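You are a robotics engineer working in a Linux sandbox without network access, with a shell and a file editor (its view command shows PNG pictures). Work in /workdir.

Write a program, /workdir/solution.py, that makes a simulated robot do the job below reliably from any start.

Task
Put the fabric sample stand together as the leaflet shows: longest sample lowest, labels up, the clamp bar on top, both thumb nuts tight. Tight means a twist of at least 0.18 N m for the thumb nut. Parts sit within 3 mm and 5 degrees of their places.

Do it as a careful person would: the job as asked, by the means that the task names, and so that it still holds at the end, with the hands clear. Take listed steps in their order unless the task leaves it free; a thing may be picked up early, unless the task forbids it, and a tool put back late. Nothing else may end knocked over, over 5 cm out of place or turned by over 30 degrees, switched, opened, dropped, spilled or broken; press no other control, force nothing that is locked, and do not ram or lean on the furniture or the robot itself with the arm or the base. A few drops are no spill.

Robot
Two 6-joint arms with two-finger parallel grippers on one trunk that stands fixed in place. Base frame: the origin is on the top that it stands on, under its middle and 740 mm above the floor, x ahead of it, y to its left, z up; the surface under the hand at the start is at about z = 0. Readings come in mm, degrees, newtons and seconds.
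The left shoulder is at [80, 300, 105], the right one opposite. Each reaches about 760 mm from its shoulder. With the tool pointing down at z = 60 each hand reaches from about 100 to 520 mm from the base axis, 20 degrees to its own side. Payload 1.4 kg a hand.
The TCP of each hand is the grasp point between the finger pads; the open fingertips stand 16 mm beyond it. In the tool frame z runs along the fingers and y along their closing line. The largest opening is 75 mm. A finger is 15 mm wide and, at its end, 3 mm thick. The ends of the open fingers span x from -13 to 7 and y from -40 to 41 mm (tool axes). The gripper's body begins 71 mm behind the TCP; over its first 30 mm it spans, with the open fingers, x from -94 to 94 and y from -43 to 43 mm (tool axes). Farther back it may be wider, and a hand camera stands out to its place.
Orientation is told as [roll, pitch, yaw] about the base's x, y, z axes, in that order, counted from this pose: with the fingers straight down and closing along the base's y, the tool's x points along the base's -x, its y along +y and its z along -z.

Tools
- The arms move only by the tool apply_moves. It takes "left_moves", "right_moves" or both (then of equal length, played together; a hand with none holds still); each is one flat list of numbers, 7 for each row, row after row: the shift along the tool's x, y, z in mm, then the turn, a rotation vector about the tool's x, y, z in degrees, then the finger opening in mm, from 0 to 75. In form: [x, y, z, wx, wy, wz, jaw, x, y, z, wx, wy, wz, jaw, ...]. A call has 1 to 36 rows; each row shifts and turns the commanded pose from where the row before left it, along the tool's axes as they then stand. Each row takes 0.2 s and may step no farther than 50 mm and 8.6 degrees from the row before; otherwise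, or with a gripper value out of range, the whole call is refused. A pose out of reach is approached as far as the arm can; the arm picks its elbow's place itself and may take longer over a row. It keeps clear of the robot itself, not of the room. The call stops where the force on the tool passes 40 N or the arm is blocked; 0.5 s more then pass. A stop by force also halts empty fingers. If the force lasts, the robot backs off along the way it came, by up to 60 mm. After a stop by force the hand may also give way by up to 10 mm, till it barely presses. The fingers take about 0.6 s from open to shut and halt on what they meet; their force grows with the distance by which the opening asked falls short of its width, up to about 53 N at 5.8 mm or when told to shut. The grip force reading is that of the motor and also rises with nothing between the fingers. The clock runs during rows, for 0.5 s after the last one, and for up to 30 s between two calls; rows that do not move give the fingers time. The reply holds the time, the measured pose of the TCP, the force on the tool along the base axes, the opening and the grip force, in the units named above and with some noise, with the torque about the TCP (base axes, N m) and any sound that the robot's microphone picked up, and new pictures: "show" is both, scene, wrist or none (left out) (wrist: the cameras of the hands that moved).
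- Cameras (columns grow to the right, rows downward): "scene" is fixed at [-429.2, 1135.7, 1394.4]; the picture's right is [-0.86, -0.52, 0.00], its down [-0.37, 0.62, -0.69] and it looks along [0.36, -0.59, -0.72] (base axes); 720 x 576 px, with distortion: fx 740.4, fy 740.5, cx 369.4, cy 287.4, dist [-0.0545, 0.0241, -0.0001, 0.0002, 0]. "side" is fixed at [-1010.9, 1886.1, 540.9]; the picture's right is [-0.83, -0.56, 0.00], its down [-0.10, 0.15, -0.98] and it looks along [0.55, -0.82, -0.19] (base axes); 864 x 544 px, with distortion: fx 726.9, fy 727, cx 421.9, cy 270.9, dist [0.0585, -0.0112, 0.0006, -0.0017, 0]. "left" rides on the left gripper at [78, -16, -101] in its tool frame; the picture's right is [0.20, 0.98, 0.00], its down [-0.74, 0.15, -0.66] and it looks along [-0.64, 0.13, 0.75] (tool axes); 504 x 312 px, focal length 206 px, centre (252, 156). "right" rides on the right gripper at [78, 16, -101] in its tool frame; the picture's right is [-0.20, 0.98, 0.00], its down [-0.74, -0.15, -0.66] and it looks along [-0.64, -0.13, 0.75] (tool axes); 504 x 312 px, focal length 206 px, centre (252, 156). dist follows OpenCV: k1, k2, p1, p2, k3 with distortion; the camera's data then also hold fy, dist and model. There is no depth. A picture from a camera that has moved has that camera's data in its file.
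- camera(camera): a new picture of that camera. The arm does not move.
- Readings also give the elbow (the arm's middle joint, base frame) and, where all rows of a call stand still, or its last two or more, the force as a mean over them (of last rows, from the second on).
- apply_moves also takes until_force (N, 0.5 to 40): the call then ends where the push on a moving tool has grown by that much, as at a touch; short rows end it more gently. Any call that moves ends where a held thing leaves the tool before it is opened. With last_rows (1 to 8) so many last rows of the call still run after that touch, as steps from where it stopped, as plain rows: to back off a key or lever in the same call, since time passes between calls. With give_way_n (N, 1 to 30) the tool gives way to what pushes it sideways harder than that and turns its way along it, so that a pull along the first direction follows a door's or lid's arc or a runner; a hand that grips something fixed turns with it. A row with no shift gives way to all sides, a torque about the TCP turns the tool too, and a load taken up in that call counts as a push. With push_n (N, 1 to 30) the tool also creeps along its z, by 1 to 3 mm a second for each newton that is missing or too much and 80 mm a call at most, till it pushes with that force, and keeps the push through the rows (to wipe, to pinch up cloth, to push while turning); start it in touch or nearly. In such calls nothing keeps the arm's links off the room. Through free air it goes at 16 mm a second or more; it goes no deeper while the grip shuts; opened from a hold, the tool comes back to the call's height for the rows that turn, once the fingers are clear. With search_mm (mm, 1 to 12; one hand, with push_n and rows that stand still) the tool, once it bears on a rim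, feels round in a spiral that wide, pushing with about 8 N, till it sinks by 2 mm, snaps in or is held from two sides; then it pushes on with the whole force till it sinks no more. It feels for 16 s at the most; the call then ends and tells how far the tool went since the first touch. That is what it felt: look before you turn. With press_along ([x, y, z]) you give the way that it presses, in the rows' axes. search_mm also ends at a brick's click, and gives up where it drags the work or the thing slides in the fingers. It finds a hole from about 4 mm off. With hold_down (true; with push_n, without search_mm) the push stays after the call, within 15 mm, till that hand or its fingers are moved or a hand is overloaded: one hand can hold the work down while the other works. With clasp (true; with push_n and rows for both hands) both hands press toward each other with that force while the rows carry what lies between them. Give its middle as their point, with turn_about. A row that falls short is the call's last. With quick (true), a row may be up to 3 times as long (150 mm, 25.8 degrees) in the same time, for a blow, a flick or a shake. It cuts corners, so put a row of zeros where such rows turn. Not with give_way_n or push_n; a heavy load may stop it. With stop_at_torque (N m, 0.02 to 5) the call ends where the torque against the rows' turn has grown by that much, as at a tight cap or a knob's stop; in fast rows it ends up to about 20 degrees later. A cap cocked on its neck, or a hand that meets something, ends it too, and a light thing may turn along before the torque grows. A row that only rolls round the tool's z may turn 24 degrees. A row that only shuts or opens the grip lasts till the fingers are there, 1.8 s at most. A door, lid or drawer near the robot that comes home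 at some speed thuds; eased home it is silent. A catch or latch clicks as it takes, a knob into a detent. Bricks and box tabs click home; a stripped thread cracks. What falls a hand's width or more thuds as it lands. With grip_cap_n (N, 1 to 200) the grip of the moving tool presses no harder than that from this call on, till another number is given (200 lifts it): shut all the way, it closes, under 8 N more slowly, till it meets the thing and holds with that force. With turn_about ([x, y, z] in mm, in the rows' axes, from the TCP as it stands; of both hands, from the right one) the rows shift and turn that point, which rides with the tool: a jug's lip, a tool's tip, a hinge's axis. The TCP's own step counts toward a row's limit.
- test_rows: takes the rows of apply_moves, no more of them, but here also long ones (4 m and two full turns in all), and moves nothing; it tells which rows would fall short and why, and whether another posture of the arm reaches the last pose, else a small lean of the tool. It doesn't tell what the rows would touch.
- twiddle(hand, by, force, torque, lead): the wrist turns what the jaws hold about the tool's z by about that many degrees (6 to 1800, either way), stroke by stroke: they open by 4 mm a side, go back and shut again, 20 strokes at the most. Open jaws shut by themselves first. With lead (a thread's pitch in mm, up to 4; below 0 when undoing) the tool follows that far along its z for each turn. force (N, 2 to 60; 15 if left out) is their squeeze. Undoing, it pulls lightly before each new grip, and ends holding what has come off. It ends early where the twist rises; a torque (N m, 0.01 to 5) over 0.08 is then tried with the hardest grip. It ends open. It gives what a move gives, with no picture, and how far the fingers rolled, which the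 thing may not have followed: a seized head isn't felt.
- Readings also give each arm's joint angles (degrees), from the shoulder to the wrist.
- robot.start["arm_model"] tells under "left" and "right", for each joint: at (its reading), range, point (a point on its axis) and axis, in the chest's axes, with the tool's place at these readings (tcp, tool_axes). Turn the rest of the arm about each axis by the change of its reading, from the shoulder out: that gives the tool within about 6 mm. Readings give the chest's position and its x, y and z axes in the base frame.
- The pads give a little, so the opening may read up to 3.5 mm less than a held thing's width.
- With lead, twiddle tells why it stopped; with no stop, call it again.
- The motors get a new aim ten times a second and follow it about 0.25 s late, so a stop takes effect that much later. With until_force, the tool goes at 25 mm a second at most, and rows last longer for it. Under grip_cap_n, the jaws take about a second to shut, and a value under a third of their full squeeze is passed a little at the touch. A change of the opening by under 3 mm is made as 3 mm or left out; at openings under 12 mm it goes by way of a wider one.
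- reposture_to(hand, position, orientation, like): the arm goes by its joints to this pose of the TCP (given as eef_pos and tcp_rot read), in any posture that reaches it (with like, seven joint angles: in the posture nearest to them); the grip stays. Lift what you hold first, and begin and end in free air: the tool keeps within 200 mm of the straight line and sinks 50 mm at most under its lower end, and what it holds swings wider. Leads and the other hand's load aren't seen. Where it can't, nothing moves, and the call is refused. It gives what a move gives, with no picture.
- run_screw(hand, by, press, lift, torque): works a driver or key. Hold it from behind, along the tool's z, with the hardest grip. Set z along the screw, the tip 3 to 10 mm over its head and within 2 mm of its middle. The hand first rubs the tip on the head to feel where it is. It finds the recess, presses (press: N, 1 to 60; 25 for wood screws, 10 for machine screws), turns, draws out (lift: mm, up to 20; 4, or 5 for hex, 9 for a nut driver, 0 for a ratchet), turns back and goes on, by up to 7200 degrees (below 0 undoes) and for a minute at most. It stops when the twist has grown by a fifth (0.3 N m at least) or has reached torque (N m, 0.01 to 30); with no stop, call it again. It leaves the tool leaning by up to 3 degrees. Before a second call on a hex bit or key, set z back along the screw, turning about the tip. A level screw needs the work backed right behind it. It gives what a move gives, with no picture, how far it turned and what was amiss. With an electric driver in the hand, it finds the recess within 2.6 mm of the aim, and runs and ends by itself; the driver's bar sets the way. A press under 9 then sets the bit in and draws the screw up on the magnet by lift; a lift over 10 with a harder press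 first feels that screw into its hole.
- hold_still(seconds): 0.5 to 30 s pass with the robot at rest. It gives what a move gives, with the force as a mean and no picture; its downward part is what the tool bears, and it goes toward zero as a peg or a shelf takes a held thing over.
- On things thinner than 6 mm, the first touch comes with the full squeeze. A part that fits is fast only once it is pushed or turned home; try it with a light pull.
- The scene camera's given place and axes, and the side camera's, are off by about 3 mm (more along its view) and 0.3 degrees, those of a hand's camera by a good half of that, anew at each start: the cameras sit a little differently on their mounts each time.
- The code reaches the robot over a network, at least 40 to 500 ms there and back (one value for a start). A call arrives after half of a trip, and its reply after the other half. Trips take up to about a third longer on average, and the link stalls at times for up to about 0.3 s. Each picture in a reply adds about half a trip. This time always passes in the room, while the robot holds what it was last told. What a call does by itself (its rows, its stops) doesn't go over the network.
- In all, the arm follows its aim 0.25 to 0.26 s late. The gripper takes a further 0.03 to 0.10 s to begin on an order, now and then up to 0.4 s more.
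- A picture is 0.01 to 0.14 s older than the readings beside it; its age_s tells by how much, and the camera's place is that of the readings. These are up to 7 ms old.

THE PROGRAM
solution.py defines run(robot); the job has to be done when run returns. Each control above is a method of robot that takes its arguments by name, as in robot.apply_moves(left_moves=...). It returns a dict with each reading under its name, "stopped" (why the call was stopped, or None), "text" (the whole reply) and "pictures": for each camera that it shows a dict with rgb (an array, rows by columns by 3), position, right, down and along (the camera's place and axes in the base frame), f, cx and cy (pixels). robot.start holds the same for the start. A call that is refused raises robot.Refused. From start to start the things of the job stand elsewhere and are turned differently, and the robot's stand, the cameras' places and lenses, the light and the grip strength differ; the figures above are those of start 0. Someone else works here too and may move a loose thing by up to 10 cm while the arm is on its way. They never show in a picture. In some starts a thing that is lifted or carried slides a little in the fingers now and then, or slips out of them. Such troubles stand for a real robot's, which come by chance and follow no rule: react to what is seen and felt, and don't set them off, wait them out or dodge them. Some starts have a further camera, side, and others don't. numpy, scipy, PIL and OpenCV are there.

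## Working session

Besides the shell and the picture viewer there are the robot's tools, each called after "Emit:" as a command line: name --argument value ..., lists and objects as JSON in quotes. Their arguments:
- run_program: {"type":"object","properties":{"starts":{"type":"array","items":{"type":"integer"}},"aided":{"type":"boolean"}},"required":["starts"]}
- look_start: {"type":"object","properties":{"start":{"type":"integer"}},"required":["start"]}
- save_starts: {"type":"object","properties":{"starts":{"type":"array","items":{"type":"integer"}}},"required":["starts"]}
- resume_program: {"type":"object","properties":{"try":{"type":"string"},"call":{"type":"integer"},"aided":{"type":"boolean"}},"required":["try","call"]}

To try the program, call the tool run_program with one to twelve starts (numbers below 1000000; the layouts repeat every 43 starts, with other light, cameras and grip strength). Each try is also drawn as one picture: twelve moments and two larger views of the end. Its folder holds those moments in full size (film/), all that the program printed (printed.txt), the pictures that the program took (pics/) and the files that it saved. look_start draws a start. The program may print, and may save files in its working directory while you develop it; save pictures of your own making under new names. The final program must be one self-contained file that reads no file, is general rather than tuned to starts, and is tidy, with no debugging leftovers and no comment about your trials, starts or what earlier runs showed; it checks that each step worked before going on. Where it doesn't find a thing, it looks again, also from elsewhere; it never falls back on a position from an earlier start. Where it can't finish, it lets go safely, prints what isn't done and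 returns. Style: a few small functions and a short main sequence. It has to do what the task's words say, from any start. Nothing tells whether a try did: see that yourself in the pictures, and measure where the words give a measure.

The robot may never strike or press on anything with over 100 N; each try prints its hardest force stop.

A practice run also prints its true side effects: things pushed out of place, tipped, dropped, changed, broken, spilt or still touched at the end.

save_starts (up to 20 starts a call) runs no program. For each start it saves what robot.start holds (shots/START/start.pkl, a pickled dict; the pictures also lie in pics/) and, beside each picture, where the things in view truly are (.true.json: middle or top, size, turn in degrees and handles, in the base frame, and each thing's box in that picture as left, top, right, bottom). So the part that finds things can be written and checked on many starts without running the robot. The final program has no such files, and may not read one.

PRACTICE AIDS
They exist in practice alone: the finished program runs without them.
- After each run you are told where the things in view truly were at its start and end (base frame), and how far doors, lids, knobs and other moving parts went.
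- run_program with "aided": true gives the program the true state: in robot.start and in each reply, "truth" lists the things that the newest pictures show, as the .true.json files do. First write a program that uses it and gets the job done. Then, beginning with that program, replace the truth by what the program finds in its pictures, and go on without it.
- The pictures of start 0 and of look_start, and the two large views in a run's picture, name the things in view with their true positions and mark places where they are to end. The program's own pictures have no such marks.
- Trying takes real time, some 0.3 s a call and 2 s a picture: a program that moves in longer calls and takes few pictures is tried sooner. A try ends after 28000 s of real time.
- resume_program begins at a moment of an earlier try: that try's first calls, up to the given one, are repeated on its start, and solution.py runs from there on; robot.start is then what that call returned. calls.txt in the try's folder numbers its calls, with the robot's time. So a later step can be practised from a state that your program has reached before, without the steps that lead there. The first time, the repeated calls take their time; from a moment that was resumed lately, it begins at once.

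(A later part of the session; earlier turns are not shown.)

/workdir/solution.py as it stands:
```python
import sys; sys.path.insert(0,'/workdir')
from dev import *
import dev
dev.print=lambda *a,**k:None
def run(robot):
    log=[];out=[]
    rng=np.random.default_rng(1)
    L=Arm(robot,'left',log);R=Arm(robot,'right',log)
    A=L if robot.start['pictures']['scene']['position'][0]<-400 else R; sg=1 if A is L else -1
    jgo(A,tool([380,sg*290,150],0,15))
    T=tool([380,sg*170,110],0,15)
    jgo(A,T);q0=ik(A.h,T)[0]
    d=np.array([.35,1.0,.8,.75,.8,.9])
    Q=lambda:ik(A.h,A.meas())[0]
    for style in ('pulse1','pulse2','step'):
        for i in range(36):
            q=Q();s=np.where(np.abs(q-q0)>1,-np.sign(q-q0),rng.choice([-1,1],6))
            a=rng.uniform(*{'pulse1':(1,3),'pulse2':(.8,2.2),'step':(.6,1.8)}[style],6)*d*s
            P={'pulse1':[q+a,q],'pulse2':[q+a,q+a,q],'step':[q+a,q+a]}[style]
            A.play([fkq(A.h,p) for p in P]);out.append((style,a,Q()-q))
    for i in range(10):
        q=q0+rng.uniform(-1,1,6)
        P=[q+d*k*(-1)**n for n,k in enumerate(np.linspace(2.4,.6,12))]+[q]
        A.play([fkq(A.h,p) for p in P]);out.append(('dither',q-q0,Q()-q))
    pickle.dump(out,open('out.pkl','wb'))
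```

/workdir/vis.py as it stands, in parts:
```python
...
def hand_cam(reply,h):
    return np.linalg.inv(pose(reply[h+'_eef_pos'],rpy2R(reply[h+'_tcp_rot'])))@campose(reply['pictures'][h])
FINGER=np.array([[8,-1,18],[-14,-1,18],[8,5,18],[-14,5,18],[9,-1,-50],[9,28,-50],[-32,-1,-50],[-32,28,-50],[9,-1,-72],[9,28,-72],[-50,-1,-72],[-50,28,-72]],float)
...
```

```bash
cd /workdir; python3 - <<'E'
s=open('solution.py').read()
s=s.replace("    for i in range(10):\n","    pickle.dump(out,open('out.pkl','wb'))\n    for i in range(10):\n").replace("d*k*(-1)**n","d*k*(-1)**n*np.array([1,1,-1,1,1,1])").replace("linspace(2.4,.6,12)","linspace(2.2,.6,14)")
open('solution.py','w').write(s)
E
```

```text
(no output)
```

Emit:
run_program --starts '[44]'

```text
start 44: the program ran to its end; ended at 161 s after 120 calls; force stops 0; side effects: none; picture: runs/007_start44/film.png
truly, at the start (base frame, mm): fabric sample middle [307.0, -271.0, 4.0], turned -85.0 degrees; fabric sample middle [313.0, 112.0, 4.0], turned -84.0 degrees; fabric sample middle [296.0, 357.0, 4.0], turned -126.0 degrees; fabric sample middle [466.0, -163.0, 4.0], turned 105.0 degrees; fabric sample middle [429.0, 213.0, 4.0], turned -80.0 degrees; fabric sample middle [154.0, -409.0, 4.0], turned -164.0 degrees; fabric sample middle [508.0, -434.0, 4.0], turned 69.0 degrees; clamp bar middle [276.0, -180.0, 5.0], turned 106.0 degrees; thumb nut middle [102.0, 182.0, 9.0], turned 171.0 degrees; thumb nut middle [502.0, 55.0, 9.0], turned 63.0 degrees; sample stand foot middle [365.0, -30.0, 49.0], turned -90.0 degrees; sample stand leaflet middle [686.0, -22.0, 133.0], turned -89.0 degrees
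truly, at the end (base frame, mm): fabric sample middle [307.0, -271.0, 4.0], turned -85.0 degrees; fabric sample middle [313.0, 112.0, 4.0], turned -84.0 degrees; fabric sample middle [296.0, 357.0, 4.0], turned -126.0 degrees; fabric sample middle [466.0, -163.0, 4.0], turned 105.0 degrees; fabric sample middle [429.0, 213.0, 4.0], turned -80.0 degrees; fabric sample middle [154.0, -409.0, 4.0], turned -164.0 degrees; fabric sample middle [508.0, -434.0, 4.0], turned 69.0 degrees; clamp bar middle [276.0, -180.0, 5.0], turned 106.0 degrees; thumb nut middle [102.0, 182.0, 9.0], turned 171.0 degrees; thumb nut middle [502.0, 55.0, 9.0], turned 63.0 degrees; sample stand foot middle [365.0, -30.0, 49.0], turned -90.0 degrees; sample stand leaflet middle [686.0, -22.0, 133.0], turned -89.0 degrees
```

```bash
cd /workdir; python3 - <<'E'
from dev import *
import glob
for f in sorted(glob.glob('runs/007*/out.pkl')):
    out=pickle.load(open(f,'rb'));print(f)
    for st in('pulse1','pulse2','step'):
        A=np.array([o[1] for o in out if o[0]==st]);D=np.array([o[2] for o in out if o[0]==st])
        for j in range(6):
            i=np.argsort(A[:,j])[::2]
            print(st,j,' '.join(f'{a:.1f}:{abs(d):.2f}'.replace('0.','.') for a,d in zip(A[i,j],D[i,j])))
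    print(np.array([o[2] for o in out if o[0]=='dither']).T)
E
```

```text
runs/007_start44/out.pkl
pulse1 0 -1.0:.04 -1.0:.05 -.9:.06 -.8:.09 -.6:.07 -.6:.03 -.5:.12 -.4:.06 -.4:.00 -.4:.03 .4:.04 .5:.01 .5:.05 .6:.09 .6:.03 .7:.01 .9:.02 1.0:.05
pulse1 1 -2.9:.29 -2.7:.13 -2.3:.04 -2.1:.03 -2.0:.06 -1.8:.06 -1.3:.10 -1.2:.04 -1.1:.04 -1.1:.01 1.0:.02 1.5:.07 1.6:.03 1.8:.21 2.1:.15 2.3:.38 2.5:.21 2.6:.57
pulse1 2 -2.3:.20 -2.1:.12 -2.0:.06 -2.0:.22 -1.7:.48 -1.7:.15 -1.6:.01 -1.1:.06 -1.0:.00 -.9:.03 -.9:.05 -.8:.10 .9:.08 1.3:.02 1.5:.53 1.9:.31 2.2:.35 2.3:.87
pulse1 3 -2.2:.41 -2.2:.11 -2.2:.27 -2.1:.39 -2.0:.05 -2.0:.13 -1.8:.09 -1.7:.24 -1.5:.13 -1.4:.03 -1.0:.06 .9:.07 1.0:.03 1.1:.00 1.3:.13 1.5:.29 1.7:.19 1.9:.21
pulse1 4 -2.4:.50 -2.3:.74 -2.0:.39 -1.8:.33 -1.7:.27 -1.5:.04 -1.5:.33 -1.4:.08 -1.1:.06 -.8:.09 1.0:.07 1.2:.05 1.4:.18 1.4:.19 1.5:.30 1.8:.32 2.0:.51 2.2:.42
pulse1 5 -2.6:.69 -2.5:.51 -2.4:.48 -2.0:.33 -1.9:.60 -1.7:.38 -1.6:.12 -1.5:.03 -1.4:.18 -1.3:.16 -1.0:.07 1.1:.22 1.2:.22 1.6:.20 1.8:.43 2.0:.19 2.1:.50 2.3:.79
pulse2 0 -.7:.16 -.7:.03 -.7:.05 -.6:.05 -.6:.03 -.5:.03 -.5:.01 -.5:.05 -.4:.09 -.3:.01 .4:.02 .4:.02 .4:.06 .4:.01 .5:.15 .6:.03 .6:.05 .7:.02
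pulse2 1 -2.1:.70 -2.1:.65 -2.0:.54 -1.9:.39 -1.8:.54 -1.6:.42 -1.5:.14 -1.5:.04 -1.3:.02 -1.3:.03 -1.2:.15 -1.0:.06 -.9:.02 -.9:.02 1.3:.23 1.6:.49 1.7:.57 2.0:.80
pulse2 2 -1.7:.19 -1.7:.02 -1.7:.02 -1.6:.01 -1.5:.39 -1.3:.01 -1.2:.15 -1.2:.28 -1.1:.01 -1.1:.07 -1.1:.09 -1.0:.17 -.9:.06 -.7:.02 -.7:.03 .9:.65 1.1:.01 1.4:.74
pulse2 3 -1.6:.83 -1.5:.37 -1.1:.17 -1.0:.00 -1.0:.03 -.9:.08 -.8:.01 -.8:.08 .6:.00 .7:.04 .8:.06 .8:.04 1.0:.08 1.2:.11 1.3:.24 1.3:.06 1.4:.36 1.6:.51
pulse2 4 -1.7:.31 -1.7:.50 -1.4:.44 -1.3:.44 -1.2:.15 -1.2:.20 -1.1:.17 -1.0:.09 -.8:.08 -.8:.05 -.8:.00 -.7:.09 1.0:.43 1.1:.31 1.2:.29 1.3:.43 1.3:.40 1.7:.58
pulse2 5 -1.9:.91 -1.8:.69 -1.7:.58 -1.6:.70 -1.4:.47 -1.1:.31 -1.0:.38 -.8:.10 .8:.04 .9:.04 1.0:.31 1.1:.37 1.2:.38 1.4:.48 1.5:.45 1.7:.69 1.8:.77 1.9:.63
step 0 -.6:.31 -.5:.21 -.5:.27 -.4:.24 -.4:.27 -.3:.06 .2:.04 .2:.27 .3:.14 .3:.01 .4:.16 .4:.06 .4:.29 .4:.22 .5:.15 .5:.36 .6:.20 .6:.33
step 1 -1.8:.56 -1.7:1.00 -1.6:.62 -1.5:.63 -1.4:.44 -1.2:.12 -.9:.22 -.9:.03 -.7:.03 -.7:.15 .7:.06 .9:.05 1.1:.10 1.2:.09 1.3:.07 1.6:.51 1.7:.34 1.8:.98
step 2 -1.4:.22 -1.4:.14 -1.3:.19 -1.3:.10 -1.3:.09 -1.2:.08 -1.2:.09 -1.1:.09 -1.0:.05 -.9:.03 -.8:.03 -.8:.00 -.8:.10 -.8:.04 -.7:.16 -.7:.03 -.6:.07 -.6:.02
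step 3 -1.3:.66 -1.1:.33 -.9:.22 -.8:.10 -.7:.13 -.6:.11 -.6:.00 .5:.18 .5:.02 .6:.11 .6:.04 .7:.00 .8:.20 1.1:.01 1.2:.10 1.2:.23 1.3:.25 1.3:.52
step 4 -1.4:.88 -1.4:.72 -1.3:.58 -1.2:.63 -1.1:.46 -1.1:.40 -.9:.24 -.9:.33 -.9:.42 -.6:.21 .7:.16 .8:.18 .8:.23 1.0:.33 1.2:.56 1.3:.79 1.3:.98 1.4:.90
step 5 -1.6:1.15 -1.5:.68 -1.4:.61 -1.3:.72 -.8:.49 -.7:.33 .6:.01 .6:.00 .6:.03 .7:.12 .7:.04 .9:.08 .9:.38 .9:.31 1.2:.46 1.3:.68 1.4:.68 1.4:.83
[[ 0.23  0.09  0.3   0.14 -0.13  0.04  0.02  0.25  0.27  0.04]
 [ 0.81  0.02 -0.22 -0.12  0.72 -0.29  0.21  0.81 -0.32  0.08]
 [ 0.1   0.55  0.17 -0.02 -0.28  0.53 -0.06 -0.03  0.35 -0.5 ]
 [ 0.37  0.08 -0.17  0.37 -0.29  0.47 -0.17  0.44  0.71  0.82]
 [ 0.28 -0.08  0.15  0.28 -0.04  0.15  0.26 -0.09  0.11  0.14]
 [-0.19  0.13  0.03 -0.07 -0.09  0.22  0.12 -0.09 -0.07  0.27]]
```

```bash
mkdir -p /workdir/src; cd /workdir/src; cat > a_geom.py <<'E'
"""Put the fabric sample stand together.

The cameras feed one map that holds the places of the parts and the errors of the arms.
Each part is taken by a planned grasp, measured in the hand, and lowered onto the posts.
Lengths are in mm, angles in degrees, forces in newtons.
"""
from dataclasses import dataclass
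from itertools import product

import cv2
import numpy as np
from numpy.linalg import inv, norm
from scipy.spatial.transform import Rotation

# ---------------------------------------------------------------- geometry and kinematics

DOWN = np.diag([-1.0, 1.0, -1.0])
UP = np.array([0.0, 0.0, 1.0])
BASES = {"left": np.array([60.0, 300.0]), "right": np.array([60.0, -300.0])}
SHOULDER_OUT, SHOULDER_HEIGHT = 20.0, 105.1
LINKS = np.array([264.0, 252.24, 74.0])
ELBOW_STRAIGHT = 13.77
WRIST_IN_TOOL = np.array([-44.0, 0.0, -166.3])
JOINT_LOW = np.array([-140.0, -80.0, 26.0, -85.0, -80.0, -114.0])
JOINT_HIGH = np.array([140.0, 110.0, 165.0, 85.0, 80.0, 114.0])
FINGERTIP = 16.0


def rot(vector):
    return cv2.Rodrigues(np.radians(np.asarray(vector, float)))[0]


def rotvec(matrix):
    return Rotation.from_matrix(matrix).as_rotvec(degrees=True)


def unit(angle):
    return np.array([np.cos(np.radians(angle)), np.sin(np.radians(angle)), 0.0])


def heading(vector):
    return np.degrees(np.arctan2(vector[..., 1], vector[..., 0]))


def wrap(angle):
    return (angle + 180) % 360 - 180


def pose(position=(0, 0, 0), turn=np.eye(3)):
    matrix = np.eye(4)
    matrix[:3, :3], matrix[:3, 3] = turn, position
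    return matrix


def planar(x, y, yaw, z=0.0):
    return pose((x, y, z), rot((0, 0, yaw)))


def raised(poses, height):
    return pose((0, 0, height)) @ poses


def nudged(frame, twist):
    """The frame shifted by twist[:3] and turned about its own origin by twist[3:]."""
    return pose(frame[:3, 3] + twist[:3], rot(twist[3:]) @ frame[:3, :3])


def twist_between(start, end):
    return np.r_[end[:3, 3] - start[:3, 3], rotvec(end[:3, :3] @ start[:3, :3].T)]


def apply(frames, points):
    return np.asarray(points, float) @ np.swapaxes(frames[..., :3, :3], -1, -2) + frames[..., None, :3, 3]


def arm_points(side, joints):
    """Shoulder, elbow, wrist pitch joint and wrist middle for joints of shape (..., 6)."""
    pitch = np.radians(np.cumsum(joints[..., 1:4], -1) - [0, ELBOW_STRAIGHT, 0])
    zero = np.zeros_like(pitch[..., :1])
    out = SHOULDER_OUT + np.concatenate([zero, np.cumsum(LINKS * np.sin(pitch), -1)], -1)
    up = SHOULDER_HEIGHT + np.concatenate([zero, np.cumsum(LINKS * np.cos(pitch), -1)], -1)
    swing = np.radians(joints[..., :1])
    return np.stack([BASES[side][0] + out * np.cos(swing), BASES[side][1] + out * np.sin(swing), up], -1)


def forward(side, joints):
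    """Tool poses for joints (swing, shoulder, elbow, wrist pitch, wrist yaw, roll)."""
    joints = np.asarray(joints, float)
    flat = joints.reshape(-1, 6)
    wrist = np.c_[flat[:, 1:4].sum(1) - 180, flat[:, 4:]]
    turn = Rotation.from_rotvec(flat[:, :1] * UP, degrees=True) * Rotation.from_euler("YXZ", wrist, degrees=True)
    poses = np.tile(np.eye(4), (len(flat), 1, 1))
    poses[:, :3, :3] = turn.as_matrix() @ DOWN
    poses[:, :3, 3] = arm_points(side, flat)[:, 3] - poses[:, :3, :3] @ WRIST_IN_TOOL
    return poses.reshape(joints.shape[:-1] + (4, 4))


def inverse(side, poses):
    """Joints for tool poses; the elbow comes out straight where a pose is too far away."""
    wrist = poses[..., :3, 3] + poses[..., :3, :3] @ WRIST_IN_TOOL
    offset = wrist[..., :2] - BASES[side]
    swing = np.arctan2(offset[..., 1], offset[..., 0])
    turn = poses[..., :3, :3] @ DOWN
    cos, sin = np.cos(swing)[..., None], np.sin(swing)[..., None]
    along, across = cos * turn[..., 0, :] + sin * turn[..., 1, :], cos * turn[..., 1, :] - sin * turn[..., 0, :]
    pitch = np.arctan2(along[..., 2], turn[..., 2, 2])
    yaw, roll = -np.arcsin(np.clip(across[..., 2], -1, 1)), np.arctan2(across[..., 0], across[..., 1])
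    out = norm(offset, axis=-1) - SHOULDER_OUT + LINKS[2] * np.sin(pitch)
    up = wrist[..., 2] - SHOULDER_HEIGHT + LINKS[2] * np.cos(pitch)
    bend = np.arccos(np.clip((out**2 + up**2 - LINKS[0]**2 - LINKS[1]**2) / (2 * LINKS[0] * LINKS[1]), -1, 1))
    shoulder = np.arctan2(out, up) - np.arctan2(LINKS[1] * np.sin(bend), LINKS[0] + LINKS[1] * np.cos(bend))
    elbow = bend + np.radians(ELBOW_STRAIGHT)
    return np.degrees(np.stack([swing, shoulder, elbow, pitch + np.pi - shoulder - elbow, yaw, roll], -1))


def read_pose(reply, side):
    turn = Rotation.from_euler("xyz", reply[side + "_tcp_rot"], degrees=True).as_matrix()
    return pose(reply[side + "_eef_pos"], turn @ DOWN)


def tool_pose(position, yaw=0.0, lean=0.0):
    """Fingers down, closing across the direction yaw, with their tips swung ahead by lean."""
    return pose(position, rot((0, 0, yaw)) @ rot((0, -lean, 0)) @ DOWN)


def sensitivity(function, at, step=0.05):
    """Columns: the twist of the frame function(at) for a unit change of each entry of at."""
    frame = function(at)
    return np.array([twist_between(frame, function(at + step * one)) / step for one in np.eye(len(at))]).T
E
cat > b_parts.py <<'E'
# ---------------------------------------------------------------- the parts

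HOLE_FROM_END, HOLE_SPACING = 22.0, 58.0
POSTS = np.array([[42.0, 0.0, 98.0], [100.0, 0.0, 98.0]])


@dataclass(eq=False)
class Part:
    """A part of the stand. Its frame lies in the middle of its underside, x toward its holes."""
    name: str
    kind: str
    size: tuple
    colour: tuple
    where: str = "lost"
    base: float = 0.0
    slot: slice = None

    @property
    def holes(self):
        far = self.size[0] / 2 - HOLE_FROM_END
        return np.array([[far - HOLE_SPACING, 0, self.size[2]], [far, 0, self.size[2]]])

    def outline(self, step=6.0):
        """Points around the underside and their outward normals."""
        half = np.array([*self.size[:2], 0]) / 2
        if self.kind == "nut":
            normals = np.array([unit(angle) for angle in range(0, 360, 12)])
            return normals * half, normals
        points, normals = [], []
        for angle in range(0, 360, 90):
            normal, tangent = unit(angle), unit(angle + 90)
            reach = abs(tangent @ half) - 4
            for along in np.linspace(-reach, reach, int(2 * reach / step) + 2):
                points.append(normal * half + tangent * along)
                normals.append(normal)
        return np.array(points), np.array(normals)


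def kit():
    """The foot and the parts in the leaflet's order, with their colours as parts of the table's."""
    return [
        Part("foot", "foot", (280, 96, 20), (0.33, 0.34, 0.37)),
        Part("navy sample", "sample", (250, 50, 8), (0.31, 0.37, 0.58)),
        Part("teal sample", "sample", (229, 50, 8), (0.26, 0.60, 0.68)),
        Part("green sample", "sample", (208, 50, 8), (0.52, 0.66, 0.42)),
        Part("yellow sample", "sample", (187, 50, 8), (1.06, 0.94, 0.27)),
        Part("red sample", "sample", (166, 50, 8), (0.93, 0.45, 0.38)),
        Part("beige sample", "sample", (145, 50, 8), (1.0, 0.97, 0.90)),
        Part("grey sample", "sample", (124, 50, 8), (0.70, 0.70, 0.76)),
        Part("clamp bar", "bar", (102, 50, 10), (0.56, 0.42, 0.36)),
        Part("first thumb nut", "nut", (25, 25, 17), (0.85, 0.63, 0.25)),
        Part("second thumb nut", "nut", (25, 25, 17), (0.85, 0.63, 0.25)),
    ]
E
cat > c_view.py <<'E'
# ---------------------------------------------------------------- pictures

FINGER = np.array([[x, y, 18] for x in (8, -14) for y in (-1, 5)]
                  + [[x, y, -50] for x in (9, -32) for y in (-1, 28)]
                  + [[x, y, -72] for x in (9, -50) for y in (-1, 28)], float)
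PALM = np.array(list(product((9, -94), (-46, 46), (-69, -100))), float)


def camera_frame(picture):
    left, _, right = np.linalg.svd(np.array([picture["right"], picture["down"], picture["along"]]).T)
    return pose(picture["position"], left @ right)


class View:
    """A picture with its camera and a mask of the pixels that the robot doesn't cover."""

    def __init__(self, name, picture):
        self.name, self.picture = name, picture
        self.camera = camera_frame(picture)
        self.image = cv2.GaussianBlur(picture["rgb"].astype(np.float32), (0, 0), 0.7)
        self.free = np.ones(self.image.shape[:2], np.uint8)
        self.joints = None

    def project(self, points):
        """Pixels and depths of points."""
        local = (points - self.camera[:3, 3]) @ self.camera[:3, :3]
        depth = local[..., 2]
        flat = local[..., :2] / np.maximum(depth, 1.0)[..., None]
        lens = self.picture
        if lens.get("dist") is not None:
            k1, k2, p1, p2, k3 = lens["dist"]
            square = np.minimum((flat**2).sum(-1, keepdims=True), 2.0)
            flat = flat * (1 + square * (k1 + square * (k2 + square * k3)) + 2 * (flat @ [[p2], [p1]])) + square * [p2, p1]
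        return flat * [lens["f"], lens.get("fy") or lens["f"]] + [lens["cx"], lens["cy"]], depth

    def cover(self, points):
        """Mask the hull of points."""
        pixels, depth = self.project(points)
        if (depth > 10).sum() > 2:
            hull = cv2.convexHull(np.int32(np.clip(pixels[depth > 10], -5000, 5000).round()))
            cv2.fillConvexPoly(self.free, hull, 0)

    def sample(self, pixels, image=None):
        grid = np.clip(pixels, -1e4, 1e4).astype(np.float32).reshape(len(pixels), -1, 2)
        image = self.image if image is None else image
        values = cv2.remap(image, grid, None, cv2.INTER_LINEAR, borderMode=cv2.BORDER_CONSTANT)
        return values.reshape(pixels.shape[:-1] + image.shape[2:])

    def shows(self, points, blockers=()):
        """Which points are in the picture and hidden neither by the robot nor by blockers."""
        pixels, depth = self.project(points)
        free = cv2.erode(self.free, np.ones((5, 5)), borderValue=0)
        seen = (depth > 30) & (self.sample(pixels, free) > 0)
        for size, frame in blockers:
            seen &= ~crosses_box(self.camera[:3, 3], points, size, frame)
        return seen

    def pull(self, points, directions):
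        """How the pixels of points move along image directions for each mm that the points move."""
        local = (points - self.camera[:3, 3]) @ self.camera[:3, :3]
        depth = local[:, 2:]
        gradient = np.c_[directions, -(directions * local[:, :2]).sum(1, keepdims=True) / depth]
        return (gradient * self.picture["f"] / depth) @ self.camera[:3, :3].T


def crosses_box(eye, points, size, frame, margin=2.0):
    start, ends = apply(inv(frame), [eye])[0], apply(inv(frame), points)
    high = np.array([size[0] / 2, size[1] / 2, size[2]]) + margin
    low = np.array([-high[0], -high[1], 0])
    rays = ends - start + 1e-9
    first, second = (low - start) / rays, (high - start) / rays
    enter, leave = np.minimum(first, second).max(-1), np.maximum(first, second).min(-1)
    return (enter < leave) & (enter < 1) & (leave > 0)


def visible_edges(view, part, frame, blockers):
    """Points on the part's edges, their tangents, outward normals and the sign of the step in brightness."""
    points, normals = part.outline()
    points, normals = apply(frame, points), normals @ frame[:3, :3].T
    facing = ((view.camera[:3, 3] - points) * normals).sum(1) > 0
    top = points + frame[:3, 2] * part.size[2]
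    use_top = ~facing if part.kind == "nut" else np.ones(len(top), bool)
    signs = np.r_[-1.0 * facing[use_top], np.full(facing.sum(), part.kind != "nut")]
    points, normals = np.r_[top[use_top], points[facing]], np.r_[normals[use_top], normals[facing]]
    seen = view.shows(points, blockers)
    return points[seen], np.cross(frame[:3, 2], normals[seen]), normals[seen], signs[seen]


def match_edges(view, part, frame, blockers, radius):
    """Edge points, the image normals there, and how far along them the picture has each edge (or nan)."""
    points, tangents, outward, signs = visible_edges(view, part, frame, blockers)
    if len(points) == 0:
        return points, np.zeros((0, 2)), np.zeros(0)
    pixels = view.project(points)[0]
    along = view.project(points + tangents)[0] - pixels
    along /= norm(along, axis=1, keepdims=True) + 1e-9
    across = along[:, ::-1] * [-1, 1]
    across *= np.sign(((view.project(points + outward)[0] - pixels) * across).sum(1))[:, None]
    steps = np.arange(-radius - 1.5, radius + 1.6, 0.5)
    spread = np.arange(-1, 2) * (0.5 if part.kind == "nut" else 1.5)
    grid = pixels[:, None, None] + steps[:, None, None] * across[:, None, None] + spread[:, None] * along[:, None, None]
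    profile = view.sample(grid).mean(2)
    usable = view.sample(grid[:, :, 1], view.free) > 0
    slope, steps = profile[:, 2:] - profile[:, :-2], steps[1:-1]
    strength = np.where(signs[:, None] == 0, norm(slope, axis=2), signs[:, None] * slope.sum(2) / np.sqrt(3))
    strength *= usable[:, 2:] & usable[:, :-2]
    peak = 1 + np.argmax((strength * np.exp(-0.5 * (steps / radius)**2))[:, 1:-1], 1)
    before, best, after = (strength[np.arange(len(peak)), peak + k] for k in (-1, 0, 1))
    offset = steps[peak] + 0.25 * (before - after) / np.minimum(before - 2 * best + after, -1e-6)
    return points, across, np.where((best >= before) & (best >= after) & (best > 3), offset, np.nan)


def match_holes(view, part, frame, blockers, radius=3.0):
    """For each hole in view: its middle and where the picture has it, in the plane of the part's face."""
    steps = np.arange(-12, 12.1, 0.5)
    flat = np.stack(np.meshgrid(steps, steps, [0]), -1)[:, :, 0]
    rim = norm(flat, axis=-1)
    found = []
    for hole in part.holes:
        points = apply(frame, hole + flat)
        if not view.shows(points[rim < 9], blockers).all():
            continue
        patch = view.sample(view.project(points)[0])
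        face = np.median(patch[rim > 9], axis=0)
        contrast = norm(patch - face, axis=-1)
        contrast = np.clip(contrast / (0.5 * np.percentile(contrast[rim < 8], 85) + 1e-6), 0.4, 1) - 0.4
        middle = np.zeros(3)
        for _ in range(8):
            weight = contrast * (norm(flat - middle, axis=-1) < 8.5)
            middle = (flat * weight[..., None]).sum((0, 1)) / (weight.sum() + 1e-9)
        core = patch[norm(flat - middle, axis=-1) < 3].mean()
        if norm(middle) < radius and core < 0.85 * face.mean():
            found.append(apply(frame, [hole, hole + middle]))
    return found


def measure(view, part, frame, blockers, radius, holes=False):
    """Misfits in pixels between the picture and the part at frame, with the points and their pull."""
    points, across, misfit = match_edges(view, part, frame, blockers, radius)
    good = ~np.isnan(misfit)
    points, across, misfit, weight = points[good], across[good], misfit[good], np.ones(good.sum())
    for expected, found in match_holes(view, part, frame, blockers, 6.0) if holes else ():
        points, across = np.r_[points, [expected] * 2], np.r_[across, np.eye(2)]
        misfit = np.r_[misfit, view.project(found)[0] - view.project(expected)[0]]
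        weight = np.r_[weight, 15.0, 15.0]
    weight = weight / (1 + (misfit / max(0.5, radius / 3))**2)
    return points, view.pull(points, across), misfit, weight


def twist_rows(points, pull, origin):
    """How misfits answer to a twist of the points about origin."""
    return np.c_[pull, np.radians(np.cross(points - origin, pull))]


def support(view, part, frame, blockers):
    """How many edge points of the part should be seen, and which share of them the picture confirms."""
    misfit = match_edges(view, part, frame, blockers, 3)[2]
    return len(misfit), (np.abs(misfit) < 1.3).sum() / max(len(misfit), 1)
E
cat > d_map.py <<'E'
# ---------------------------------------------------------------- the map

JOINT_ERROR = np.array([0.6, 0.7, 0.7, 1.0, 1.0, 3.5])
JOINT_DRIFT = np.array([0.12, 0.15, 0.2, 0.2, 0.2, 0.25])
MOUNT_ERROR = np.array([1.0, 1.0, 1.0, 0.2, 0.2, 0.2])
SCENE_ERROR = np.array([4.0, 4.0, 4.0, 0.3, 0.3, 0.3])
SCALE_ERROR = np.full(6, 0.004)
MID_JOINTS = np.array([0.0, 20.0, 80.0, 65.0, 0.0, 0.0])


class World:
    """A Kalman filter over the places of the parts and the errors of arms and cameras."""

    def __init__(self, start):
        self.parts = kit()
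        self.foot = self.parts[0]
        self.mounts = {side: inv(read_pose(start, side)) @ camera_frame(start["pictures"][side]) for side in BASES}
        self.last_joints = {side: inverse(side, read_pose(start, side)) for side in BASES}
        arm_error = np.r_[JOINT_ERROR, JOINT_DRIFT, SCALE_ERROR * 100, MOUNT_ERROR]
        spreads = [arm_error, arm_error, SCENE_ERROR] + [np.ones(3)] * len(self.parts)
        ends = np.cumsum([len(spread) for spread in spreads])
        slots = [slice(end - len(spread), end) for end, spread in zip(ends, spreads)]
        self.slots = dict(zip(("left", "right", "scene"), slots))
        for part, slot in zip(self.parts, slots[3:]):
            part.slot = slot
        self.state, self.covariance = np.zeros(ends[-1]), np.diag(np.concatenate(spreads)**2)

    def frame(self, part):
        return planar(*self.state[part.slot], part.base)

    def place(self, part, frame, where="table", spread=15.0):
        """Forget what was known of the part's place and start afresh from frame."""
        self.state[part.slot] = *frame[:2, 3], heading(frame[:3, 0])
        self.covariance[part.slot], self.covariance[:, part.slot] = 0, 0
        self.covariance[part.slot, part.slot] = np.diag([spread, spread, spread / 2])**2
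        part.where, part.base = where, 0.0 if where == "table" else frame[2, 3]

    def lying(self):
        return [part for part in self.parts if part.where == "table"]

    def blockers(self, but=None):
        return [(part.size, self.frame(part)) for part in self.parts
                if part.where in ("table", "stand") and part is not but]

    def joint_error(self, side, joints, errors=None):
        errors = self.state[self.slots[side]] if errors is None else errors
        return errors[:6] + errors[6:12] + errors[12:18] * (joints - MID_JOINTS) / 100

    def tool(self, side, joints, errors=None):
        """Where the tool truly is at these joint readings."""
        return forward(side, joints + self.joint_error(side, joints, errors))

    def joints_for(self, side, poses):
        """The joint readings at which the tool truly has these poses."""
        joints = inverse(side, poses)
        return joints - self.joint_error(side, joints)

    def camera(self, view, errors):
        if view.name not in BASES:
            return nudged(camera_frame(view.picture), errors)
        return self.tool(view.name, view.joints, errors) @ nudged(self.mounts[view.name], errors[18:])

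    def aim_view(self, view):
        view.camera = self.camera(view, self.state[self.slots[view.name]])

    def age(self, side, joints):
        """Let the part of an arm's error that hangs on its posture fade with the way it has gone."""
        keep = np.exp(-0.05 - norm(joints - self.last_joints[side]) / 60)
        drift = np.arange(6, 12) + self.slots[side].start
        self.state[drift] *= keep
        self.covariance[drift] *= keep
        self.covariance[:, drift] *= keep
        self.covariance[drift, drift] += (1 - keep**2) * JOINT_DRIFT**2
        self.last_joints[side] = joints

    def rows(self, view, part, by_errors, radius, blockers):
        """The misfits of one part, their weights, and how they answer to the state."""
        frame = self.frame(part)
        points, pull, misfit, weight = measure(view, part, frame, self.blockers(part) + blockers, radius)
        rows = np.zeros((len(misfit), len(self.state)))
        rows[:, self.slots[view.name]] = -twist_rows(points, pull, view.camera[:3, 3]) @ by_errors
        rows[:, part.slot] = twist_rows(points, pull, frame[:3, 3])[:, [0, 1, 5]]
        return rows, misfit, weight

    def absorb(self, view, parts, radii=(4, 3, 2, 2), blockers=()):
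        """Fit the state to the edges of these parts in the view."""
        prior, information = self.state.copy(), inv(self.covariance)
        by_errors = sensitivity(lambda errors: self.camera(view, errors), prior[self.slots[view.name]])
        total = information
        for radius in radii if parts else ():
            self.aim_view(view)
            measured = [self.rows(view, part, by_errors, radius, list(blockers)) for part in parts]
            rows, misfit, weight = (np.concatenate(column) for column in zip(*measured))
            weighted = rows.T * weight / max(1.0, radius / 2)**2
            total = information + weighted @ rows
            self.state += np.linalg.solve(total, weighted @ misfit - information @ (self.state - prior))
        self.covariance = inv(total)
        self.aim_view(view)

    def view(self, reply, name):
        """The reply's picture of that camera, with the best known camera place and the gripper masked."""
        view = View(name, reply["pictures"][name])
        if name in BASES:
            view.joints = inverse(name, read_pose(reply, name))
            view.camera = self.mounts[name]
            finger = FINGER + [0, reply[name + "_width"] / 2, 0]
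            for hull in (finger, finger * [1, -1, 1], PALM):
                view.cover(hull)
            self.age(name, view.joints)
        self.aim_view(view)
        return view
E
cd ..; cat > build.py <<'E'
import sys,glob
# build.py [extra files...]: joins src/[a-z]_*.py (+ extras) into solution.py
fs=sorted(glob.glob('/workdir/src/[a-y]_*.py'))+sys.argv[1:]
txt='\n\n'.join(open(f).read().rstrip('\n')+'\n' for f in fs)
open('/workdir/solution.py','w').write(txt)
E
cat > lib.py <<'E'
import glob,pickle,json,os,time
for _f in sorted(glob.glob('/workdir/src/[a-y]_*.py')): exec(compile(open(_f).read(),_f,'exec'))
np.set_printoptions(precision=2,suppress=True,linewidth=170)
def truth(s):
    T={}
    for f in sorted(glob.glob(f'/workdir/shots/{s%43}/pics/*.true.json')):
        for th in json.load(open(f))['things']: T[(th['name'],tuple(th['centre']))]=th
    return list(T.values())
def true_frames(world,things):
    out={};nuts=[p for p in world.parts if p.kind=='nut']
    for t in things:
        if t['name']=='thumb nut': p=nuts.pop(0)
        elif t['name'] in('fabric sample','clamp bar','sample stand foot'): p=[p for p in world.parts if p.size[0]==t['size'][1]][0]
        else: continue
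        out[p]=planar(*t['centre'][:2],t['yaw']+90)
    return out
def draw(view,items,k=2,mask=False):
    im=cv2.resize(view.picture['rgb'],None,fx=k,fy=k,interpolation=cv2.INTER_CUBIC)
    if mask:
        cs,_=cv2.findContours(cv2.resize(view.free,None,fx=k,fy=k),cv2.RETR_LIST,cv2.CHAIN_APPROX_NONE);cv2.drawContours(im,cs,-1,(255,0,255))
    for p,F in items:
        P=p.outline()[0]+[0,0,p.size[2]]
        if p.kind=='foot': P=np.r_[P,POSTS]
        elif p.kind!='nut': P=np.r_[P,p.holes]
        else: P=np.r_[P,p.outline()[0]]
        uv,z=view.project(apply(F,P))
        for u in uv[z>20]:
            if abs(u).max()<3000: cv2.circle(im,tuple(np.int32((u*k+(k-1)/2)*16)),int(14),(0,255,0),-1,cv2.LINE_AA,4)
    return im
def sheet(ims,cols,name='/workdir/v/m.png'):
    H=max(i.shape[0] for i in ims);W=max(i.shape[1] for i in ims)
    ims=[cv2.copyMakeBorder(i,0,H-i.shape[0],0,W-i.shape[1],0) for i in ims]
    while len(ims)%cols: ims.append(ims[0]*0)
    cv2.imwrite(name,np.vstack([np.hstack(ims[i:i+cols]) for i in range(0,len(ims),cols)])[...,::-1])
E
cat > t/ekf.py <<'E'
import sys;sys.path.insert(0,'/workdir')
from lib import *
log=pickle.load(open('runs/005_start0/log.pkl','rb'))
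w=World(log[0]['reply'])
TF=true_frames(w,truth(0))
for p,F in TF.items(): w.place(p,F,spread=1.5)
seen=set();t0=time.time();ims=[]
for l in log[1:]:
    h=l['hand'];r=l['reply']
    if h not in r['pictures'] or l['tag'][0]=='j': continue
    v=w.view(r,h);C0=v.camera
    near=[p for p in w.lying() if norm(w.frame(p)[:3,3]-C0[:3,3])<520]
    w.absorb(v,near,(4,3,2,2) if h in seen else (16,12,8,5,3,2,2));seen.add(h)
    M=inv(w.mounts[h]);print(h[0],twist_between(C0@M,v.camera@M),' '.join(f'{n}:{s:.2f}' for n,s in (support(v,p,w.frame(p),w.blockers(p)) for p in near) if n))
    for p in w.parts[-2:]:
        if v.shows(w.frame(p)[None,:3,3]).all() and norm(w.frame(p)[:3,3]-C0[:3,3])<330:
            u=np.int32(v.project(w.frame(p)[:3,3]+[0,0,8])[0]*6);im=draw(v,[(p,w.frame(p))],6)
            if min(u)>120: ims.append(im[u[1]-120:u[1]+120,u[0]-120:u[0]+120])
print(time.time()-t0)
for h in BASES: print(w.state[w.slots[h]].reshape(4,6))
for p,F in TF.items(): print(p.name,twist_between(F,w.frame(p))[[0,1,5]])
sheet(ims,6)
E
python3 t/ekf.py
```

```text
l [-1.14  3.15 -1.99  1.48  0.29 -3.64] 73:0.90 35:0.91 79:0.96 23:0.87 58:0.98 91:0.95 7:0.86
l [ 0.16 -0.41  1.17 -0.26 -0.22  0.27] 3:0.67 78:0.91 80:0.76
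l [ 1.72  1.34  1.82 -0.43 -0.51  0.09] 162:0.59 45:0.09 96:0.78 78:0.44
l [ 0.76 -1.46  0.49 -0.25 -0.18 -0.06] 114:0.60 129:0.78 94:0.83 63:0.89 56:0.79
l [ 1.8   0.39 -0.75  0.43  0.15  0.08] 171:0.65 69:0.80 71:0.93 80:0.88 60:0.93 66:0.88 30:0.90
l [ 0.08 -0.76  1.84 -0.17 -0.3   0.24] 94:0.61 123:0.88 42:0.67 71:0.85
l [ 0.66  0.28 -0.44  0.19 -0.03  0.11] 170:0.64 141:0.87 86:0.93 3:0.33 30:0.90 1:0.00
l [-0.83  1.18 -1.73  0.5   0.38  0.11] 142:0.69 55:0.95 123:0.84 63:0.97 80:0.82
l [-0.44 -0.54  0.71 -0.2  -0.08 -0.01] 158:0.68 48:0.17 81:0.89 78:0.33 17:0.71
l [ 1.5   0.02  1.44 -0.18 -0.46  0.13] 137:0.65 132:0.90 105:0.88
l [-1.58  1.55 -0.33 -0.05  0.09  0.12] 126:0.63 81:0.59 68:0.91 111:0.84 30:0.97
l [ 0.51 -1.18  0.65 -0.07 -0.26 -0.02] 145:0.70 88:0.92 82:0.80 49:0.98 1:0.00 15:0.60
l [-0.31 -0.42 -1.61  0.18  0.17 -0.28] 107:0.64 98:0.95 61:0.84 92:0.80 38:0.92 30:1.00
l [ 0.61  0.19  1.15 -0.13 -0.25  0.22] 118:0.72 125:0.86 50:0.82 102:0.54 1:0.00
l [ 0.72  0.12 -1.63  0.24  0.11 -0.01] 159:0.53 68:0.90 83:0.95 104:0.87 61:0.95 78:0.69 23:0.83
l [ 0.2  -0.8   0.54 -0.19 -0.13 -0.2 ] 16:0.50 31:0.55 132:0.83 80:0.78
l [ 0.77  1.55  0.32  0.23 -0.14  0.54] 113:0.73 74:0.92 98:0.64 31:0.68 120:0.84 93:0.86
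l [-0.39 -1.46 -0.39 -0.23  0.11 -0.29] 65:0.52 78:0.69 84:0.79 111:0.58
l [ 0.18  0.42  0.72 -0.13 -0.16  0.34] 126:0.74 128:0.88 22:0.64 41:0.85 83:0.84 12:0.83
l [-0.02  0.05  0.94 -0.09 -0.19 -0.11] 125:0.59 124:0.89 83:0.87 97:0.82
l [-0.09  0.39 -0.92  0.16  0.03 -0.01] 128:0.68 96:0.91 102:0.65 24:0.62 118:0.89 111:0.85
l [-0.83 -0.42  0.07  0.01  0.05 -0.1 ] 88:0.44 105:0.74 23:0.91 79:0.91 16:0.88
l [-0.2   0.    0.23 -0.03 -0.    0.31] 52:0.92 47:0.91 37:0.76 24:0.88 77:0.88 30:0.97
r [-5.66  0.88  2.13 -0.33  0.3  -0.06] 75:0.85 60:0.85 63:0.92 83:0.94 68:0.93 53:0.92 20:0.90
r [-0.11 -0.08  1.36  0.14 -0.23 -0.13] 92:0.37 81:0.00 26:0.12 80:0.65 57:0.42 45:0.69
r [-1.03 -0.63  0.63 -0.03  0.03  0.1 ] 131:0.66 140:0.84 114:0.94 109:0.60 109:0.82 75:0.84 14:0.57 30:0.77
r [ 1.09 -0.67  1.15  0.13 -0.34 -0.24] 15:0.53 57:0.61 28:0.93 65:0.75 21:0.57 30:0.67
r [ 2.46 -2.09  1.82 -0.19 -0.7  -0.1 ] 108:0.44 125:0.73 94:0.51 99:0.66 22:0.27 78:0.85 30:0.33
r [ 0.76 -0.67 -0.   -0.04 -0.13 -0.03] 164:0.71 123:0.79 96:0.92 93:0.48 16:0.50 6:0.50
r [-1.02 -0.65 -0.66  0.09  0.11 -0.18] 136:0.62 112:0.65 52:1.00 88:0.74 49:0.59 48:0.92 9:0.67
r [ 1.07 -2.11 -0.16 -0.35 -0.23 -0.03] 182:0.69 112:0.91 86:0.83 94:0.50 14:0.57
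r [ 0.24 -2.74  2.04 -0.02 -0.35 -0.23] 129:0.74 53:0.43 111:0.91 12:0.67 30:0.73
r [ 0.06  0.03 -0.85  0.05  0.14 -0.05] 170:0.66 110:0.65 57:0.74 86:0.64 48:0.60 11:0.73 30:0.70
r [-0.01  0.19 -0.59 -0.06  0.09 -0.06] 151:0.64 37:0.89 116:0.86 82:0.67 32:0.88 30:0.77
r [ 0.14 -0.53 -0.69 -0.11 -0.06 -0.07] 89:0.90 30:0.47 111:0.91 120:0.74 69:0.90 30:0.77 30:0.77
r [ 0.72 -0.49 -0.02 -0.07 -0.13 -0.04] 138:0.71 111:0.79 87:0.85 30:0.27 4:0.00
r [ 0.11 -0.7  -0.45 -0.03  0.04 -0.02] 112:0.88 19:0.37 120:0.93 120:0.73 65:0.86 30:0.93 30:0.80
r [ 1.32 -1.97  1.63  0.07 -0.57 -0.18] 144:0.60 57:0.81 64:0.91 109:0.83 48:0.58 30:0.67
r [ 0.67  0.85  0.06  0.36 -0.19  0.46] 136:0.60 49:0.55 99:0.65 63:0.73 17:0.53
r [ 0.85 -0.53  1.29  0.14 -0.35 -0.17] 64:0.70 138:0.88 47:0.68 99:0.55 8:0.62 30:0.67
r [ 0.39 -1.14 -0.03 -0.19 -0.06 -0.01] 120:0.48 101:0.58 105:0.82 118:0.78 99:0.62 20:0.95 30:0.83
r [ 1.04 -0.83 -0.44 -0.16 -0.17 -0.24] 155:0.75 93:0.86 38:0.79 96:0.82 39:0.59 30:0.83 30:0.90
r [-0.14  0.57  0.93  0.3  -0.1   0.19] 112:0.88 153:0.59 39:0.87 109:0.55 90:0.84
r [-0.12 -0.58 -0.88 -0.2   0.17 -0.41] 174:0.66 115:0.83 78:0.78 103:0.54 54:0.83 53:0.79 30:0.80
r [-0.01 -0.46  0.87 -0.02 -0.26  0.33] 111:0.69 144:0.90 97:0.86 9:0.56 51:0.78
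r [-0.29 -0.45 -0.53 -0.04  0.09 -0.13] 144:0.71 108:0.64 54:0.72 117:0.74 96:0.62 19:0.79 30:0.83
11.28208327293396
[[ 0.39  0.3  -0.2   0.2  -0.6  -3.97]
 [-0.03 -0.06 -0.01  0.09  0.04  0.28]
 [ 0.13  0.35  0.22 -0.04 -0.03 -0.01]
 [ 0.49  0.47 -1.27 -0.16 -0.1  -0.03]]
[[-0.31 -0.22 -0.16  0.36  0.17 -0.04]
 [-0.06 -0.06  0.12  0.01  0.    0.  ]
 [ 0.41  0.6  -0.08 -0.09 -0.37 -0.19]
 [ 2.65  0.7  -2.62  0.22 -0.02 -0.02]]
navy sample [ 0.98 -2.41 -0.38]
teal sample [ 1.23  1.49 -0.12]
green sample [ 1.74  4.78 -0.15]
yellow sample [-0.05 -0.94  0.13]
red sample [0.45 2.6  0.03]
beige sample [ 0.66 -1.91  0.35]
grey sample [-0.42 -1.62 -0.04]
clamp bar [-0.62 -0.69  0.5 ]
first thumb nut [-2.01  1.39  0.  ]
second thumb nut [1.18 0.21 0.  ]
foot [-0.98  0.47 -0.2 ]
```

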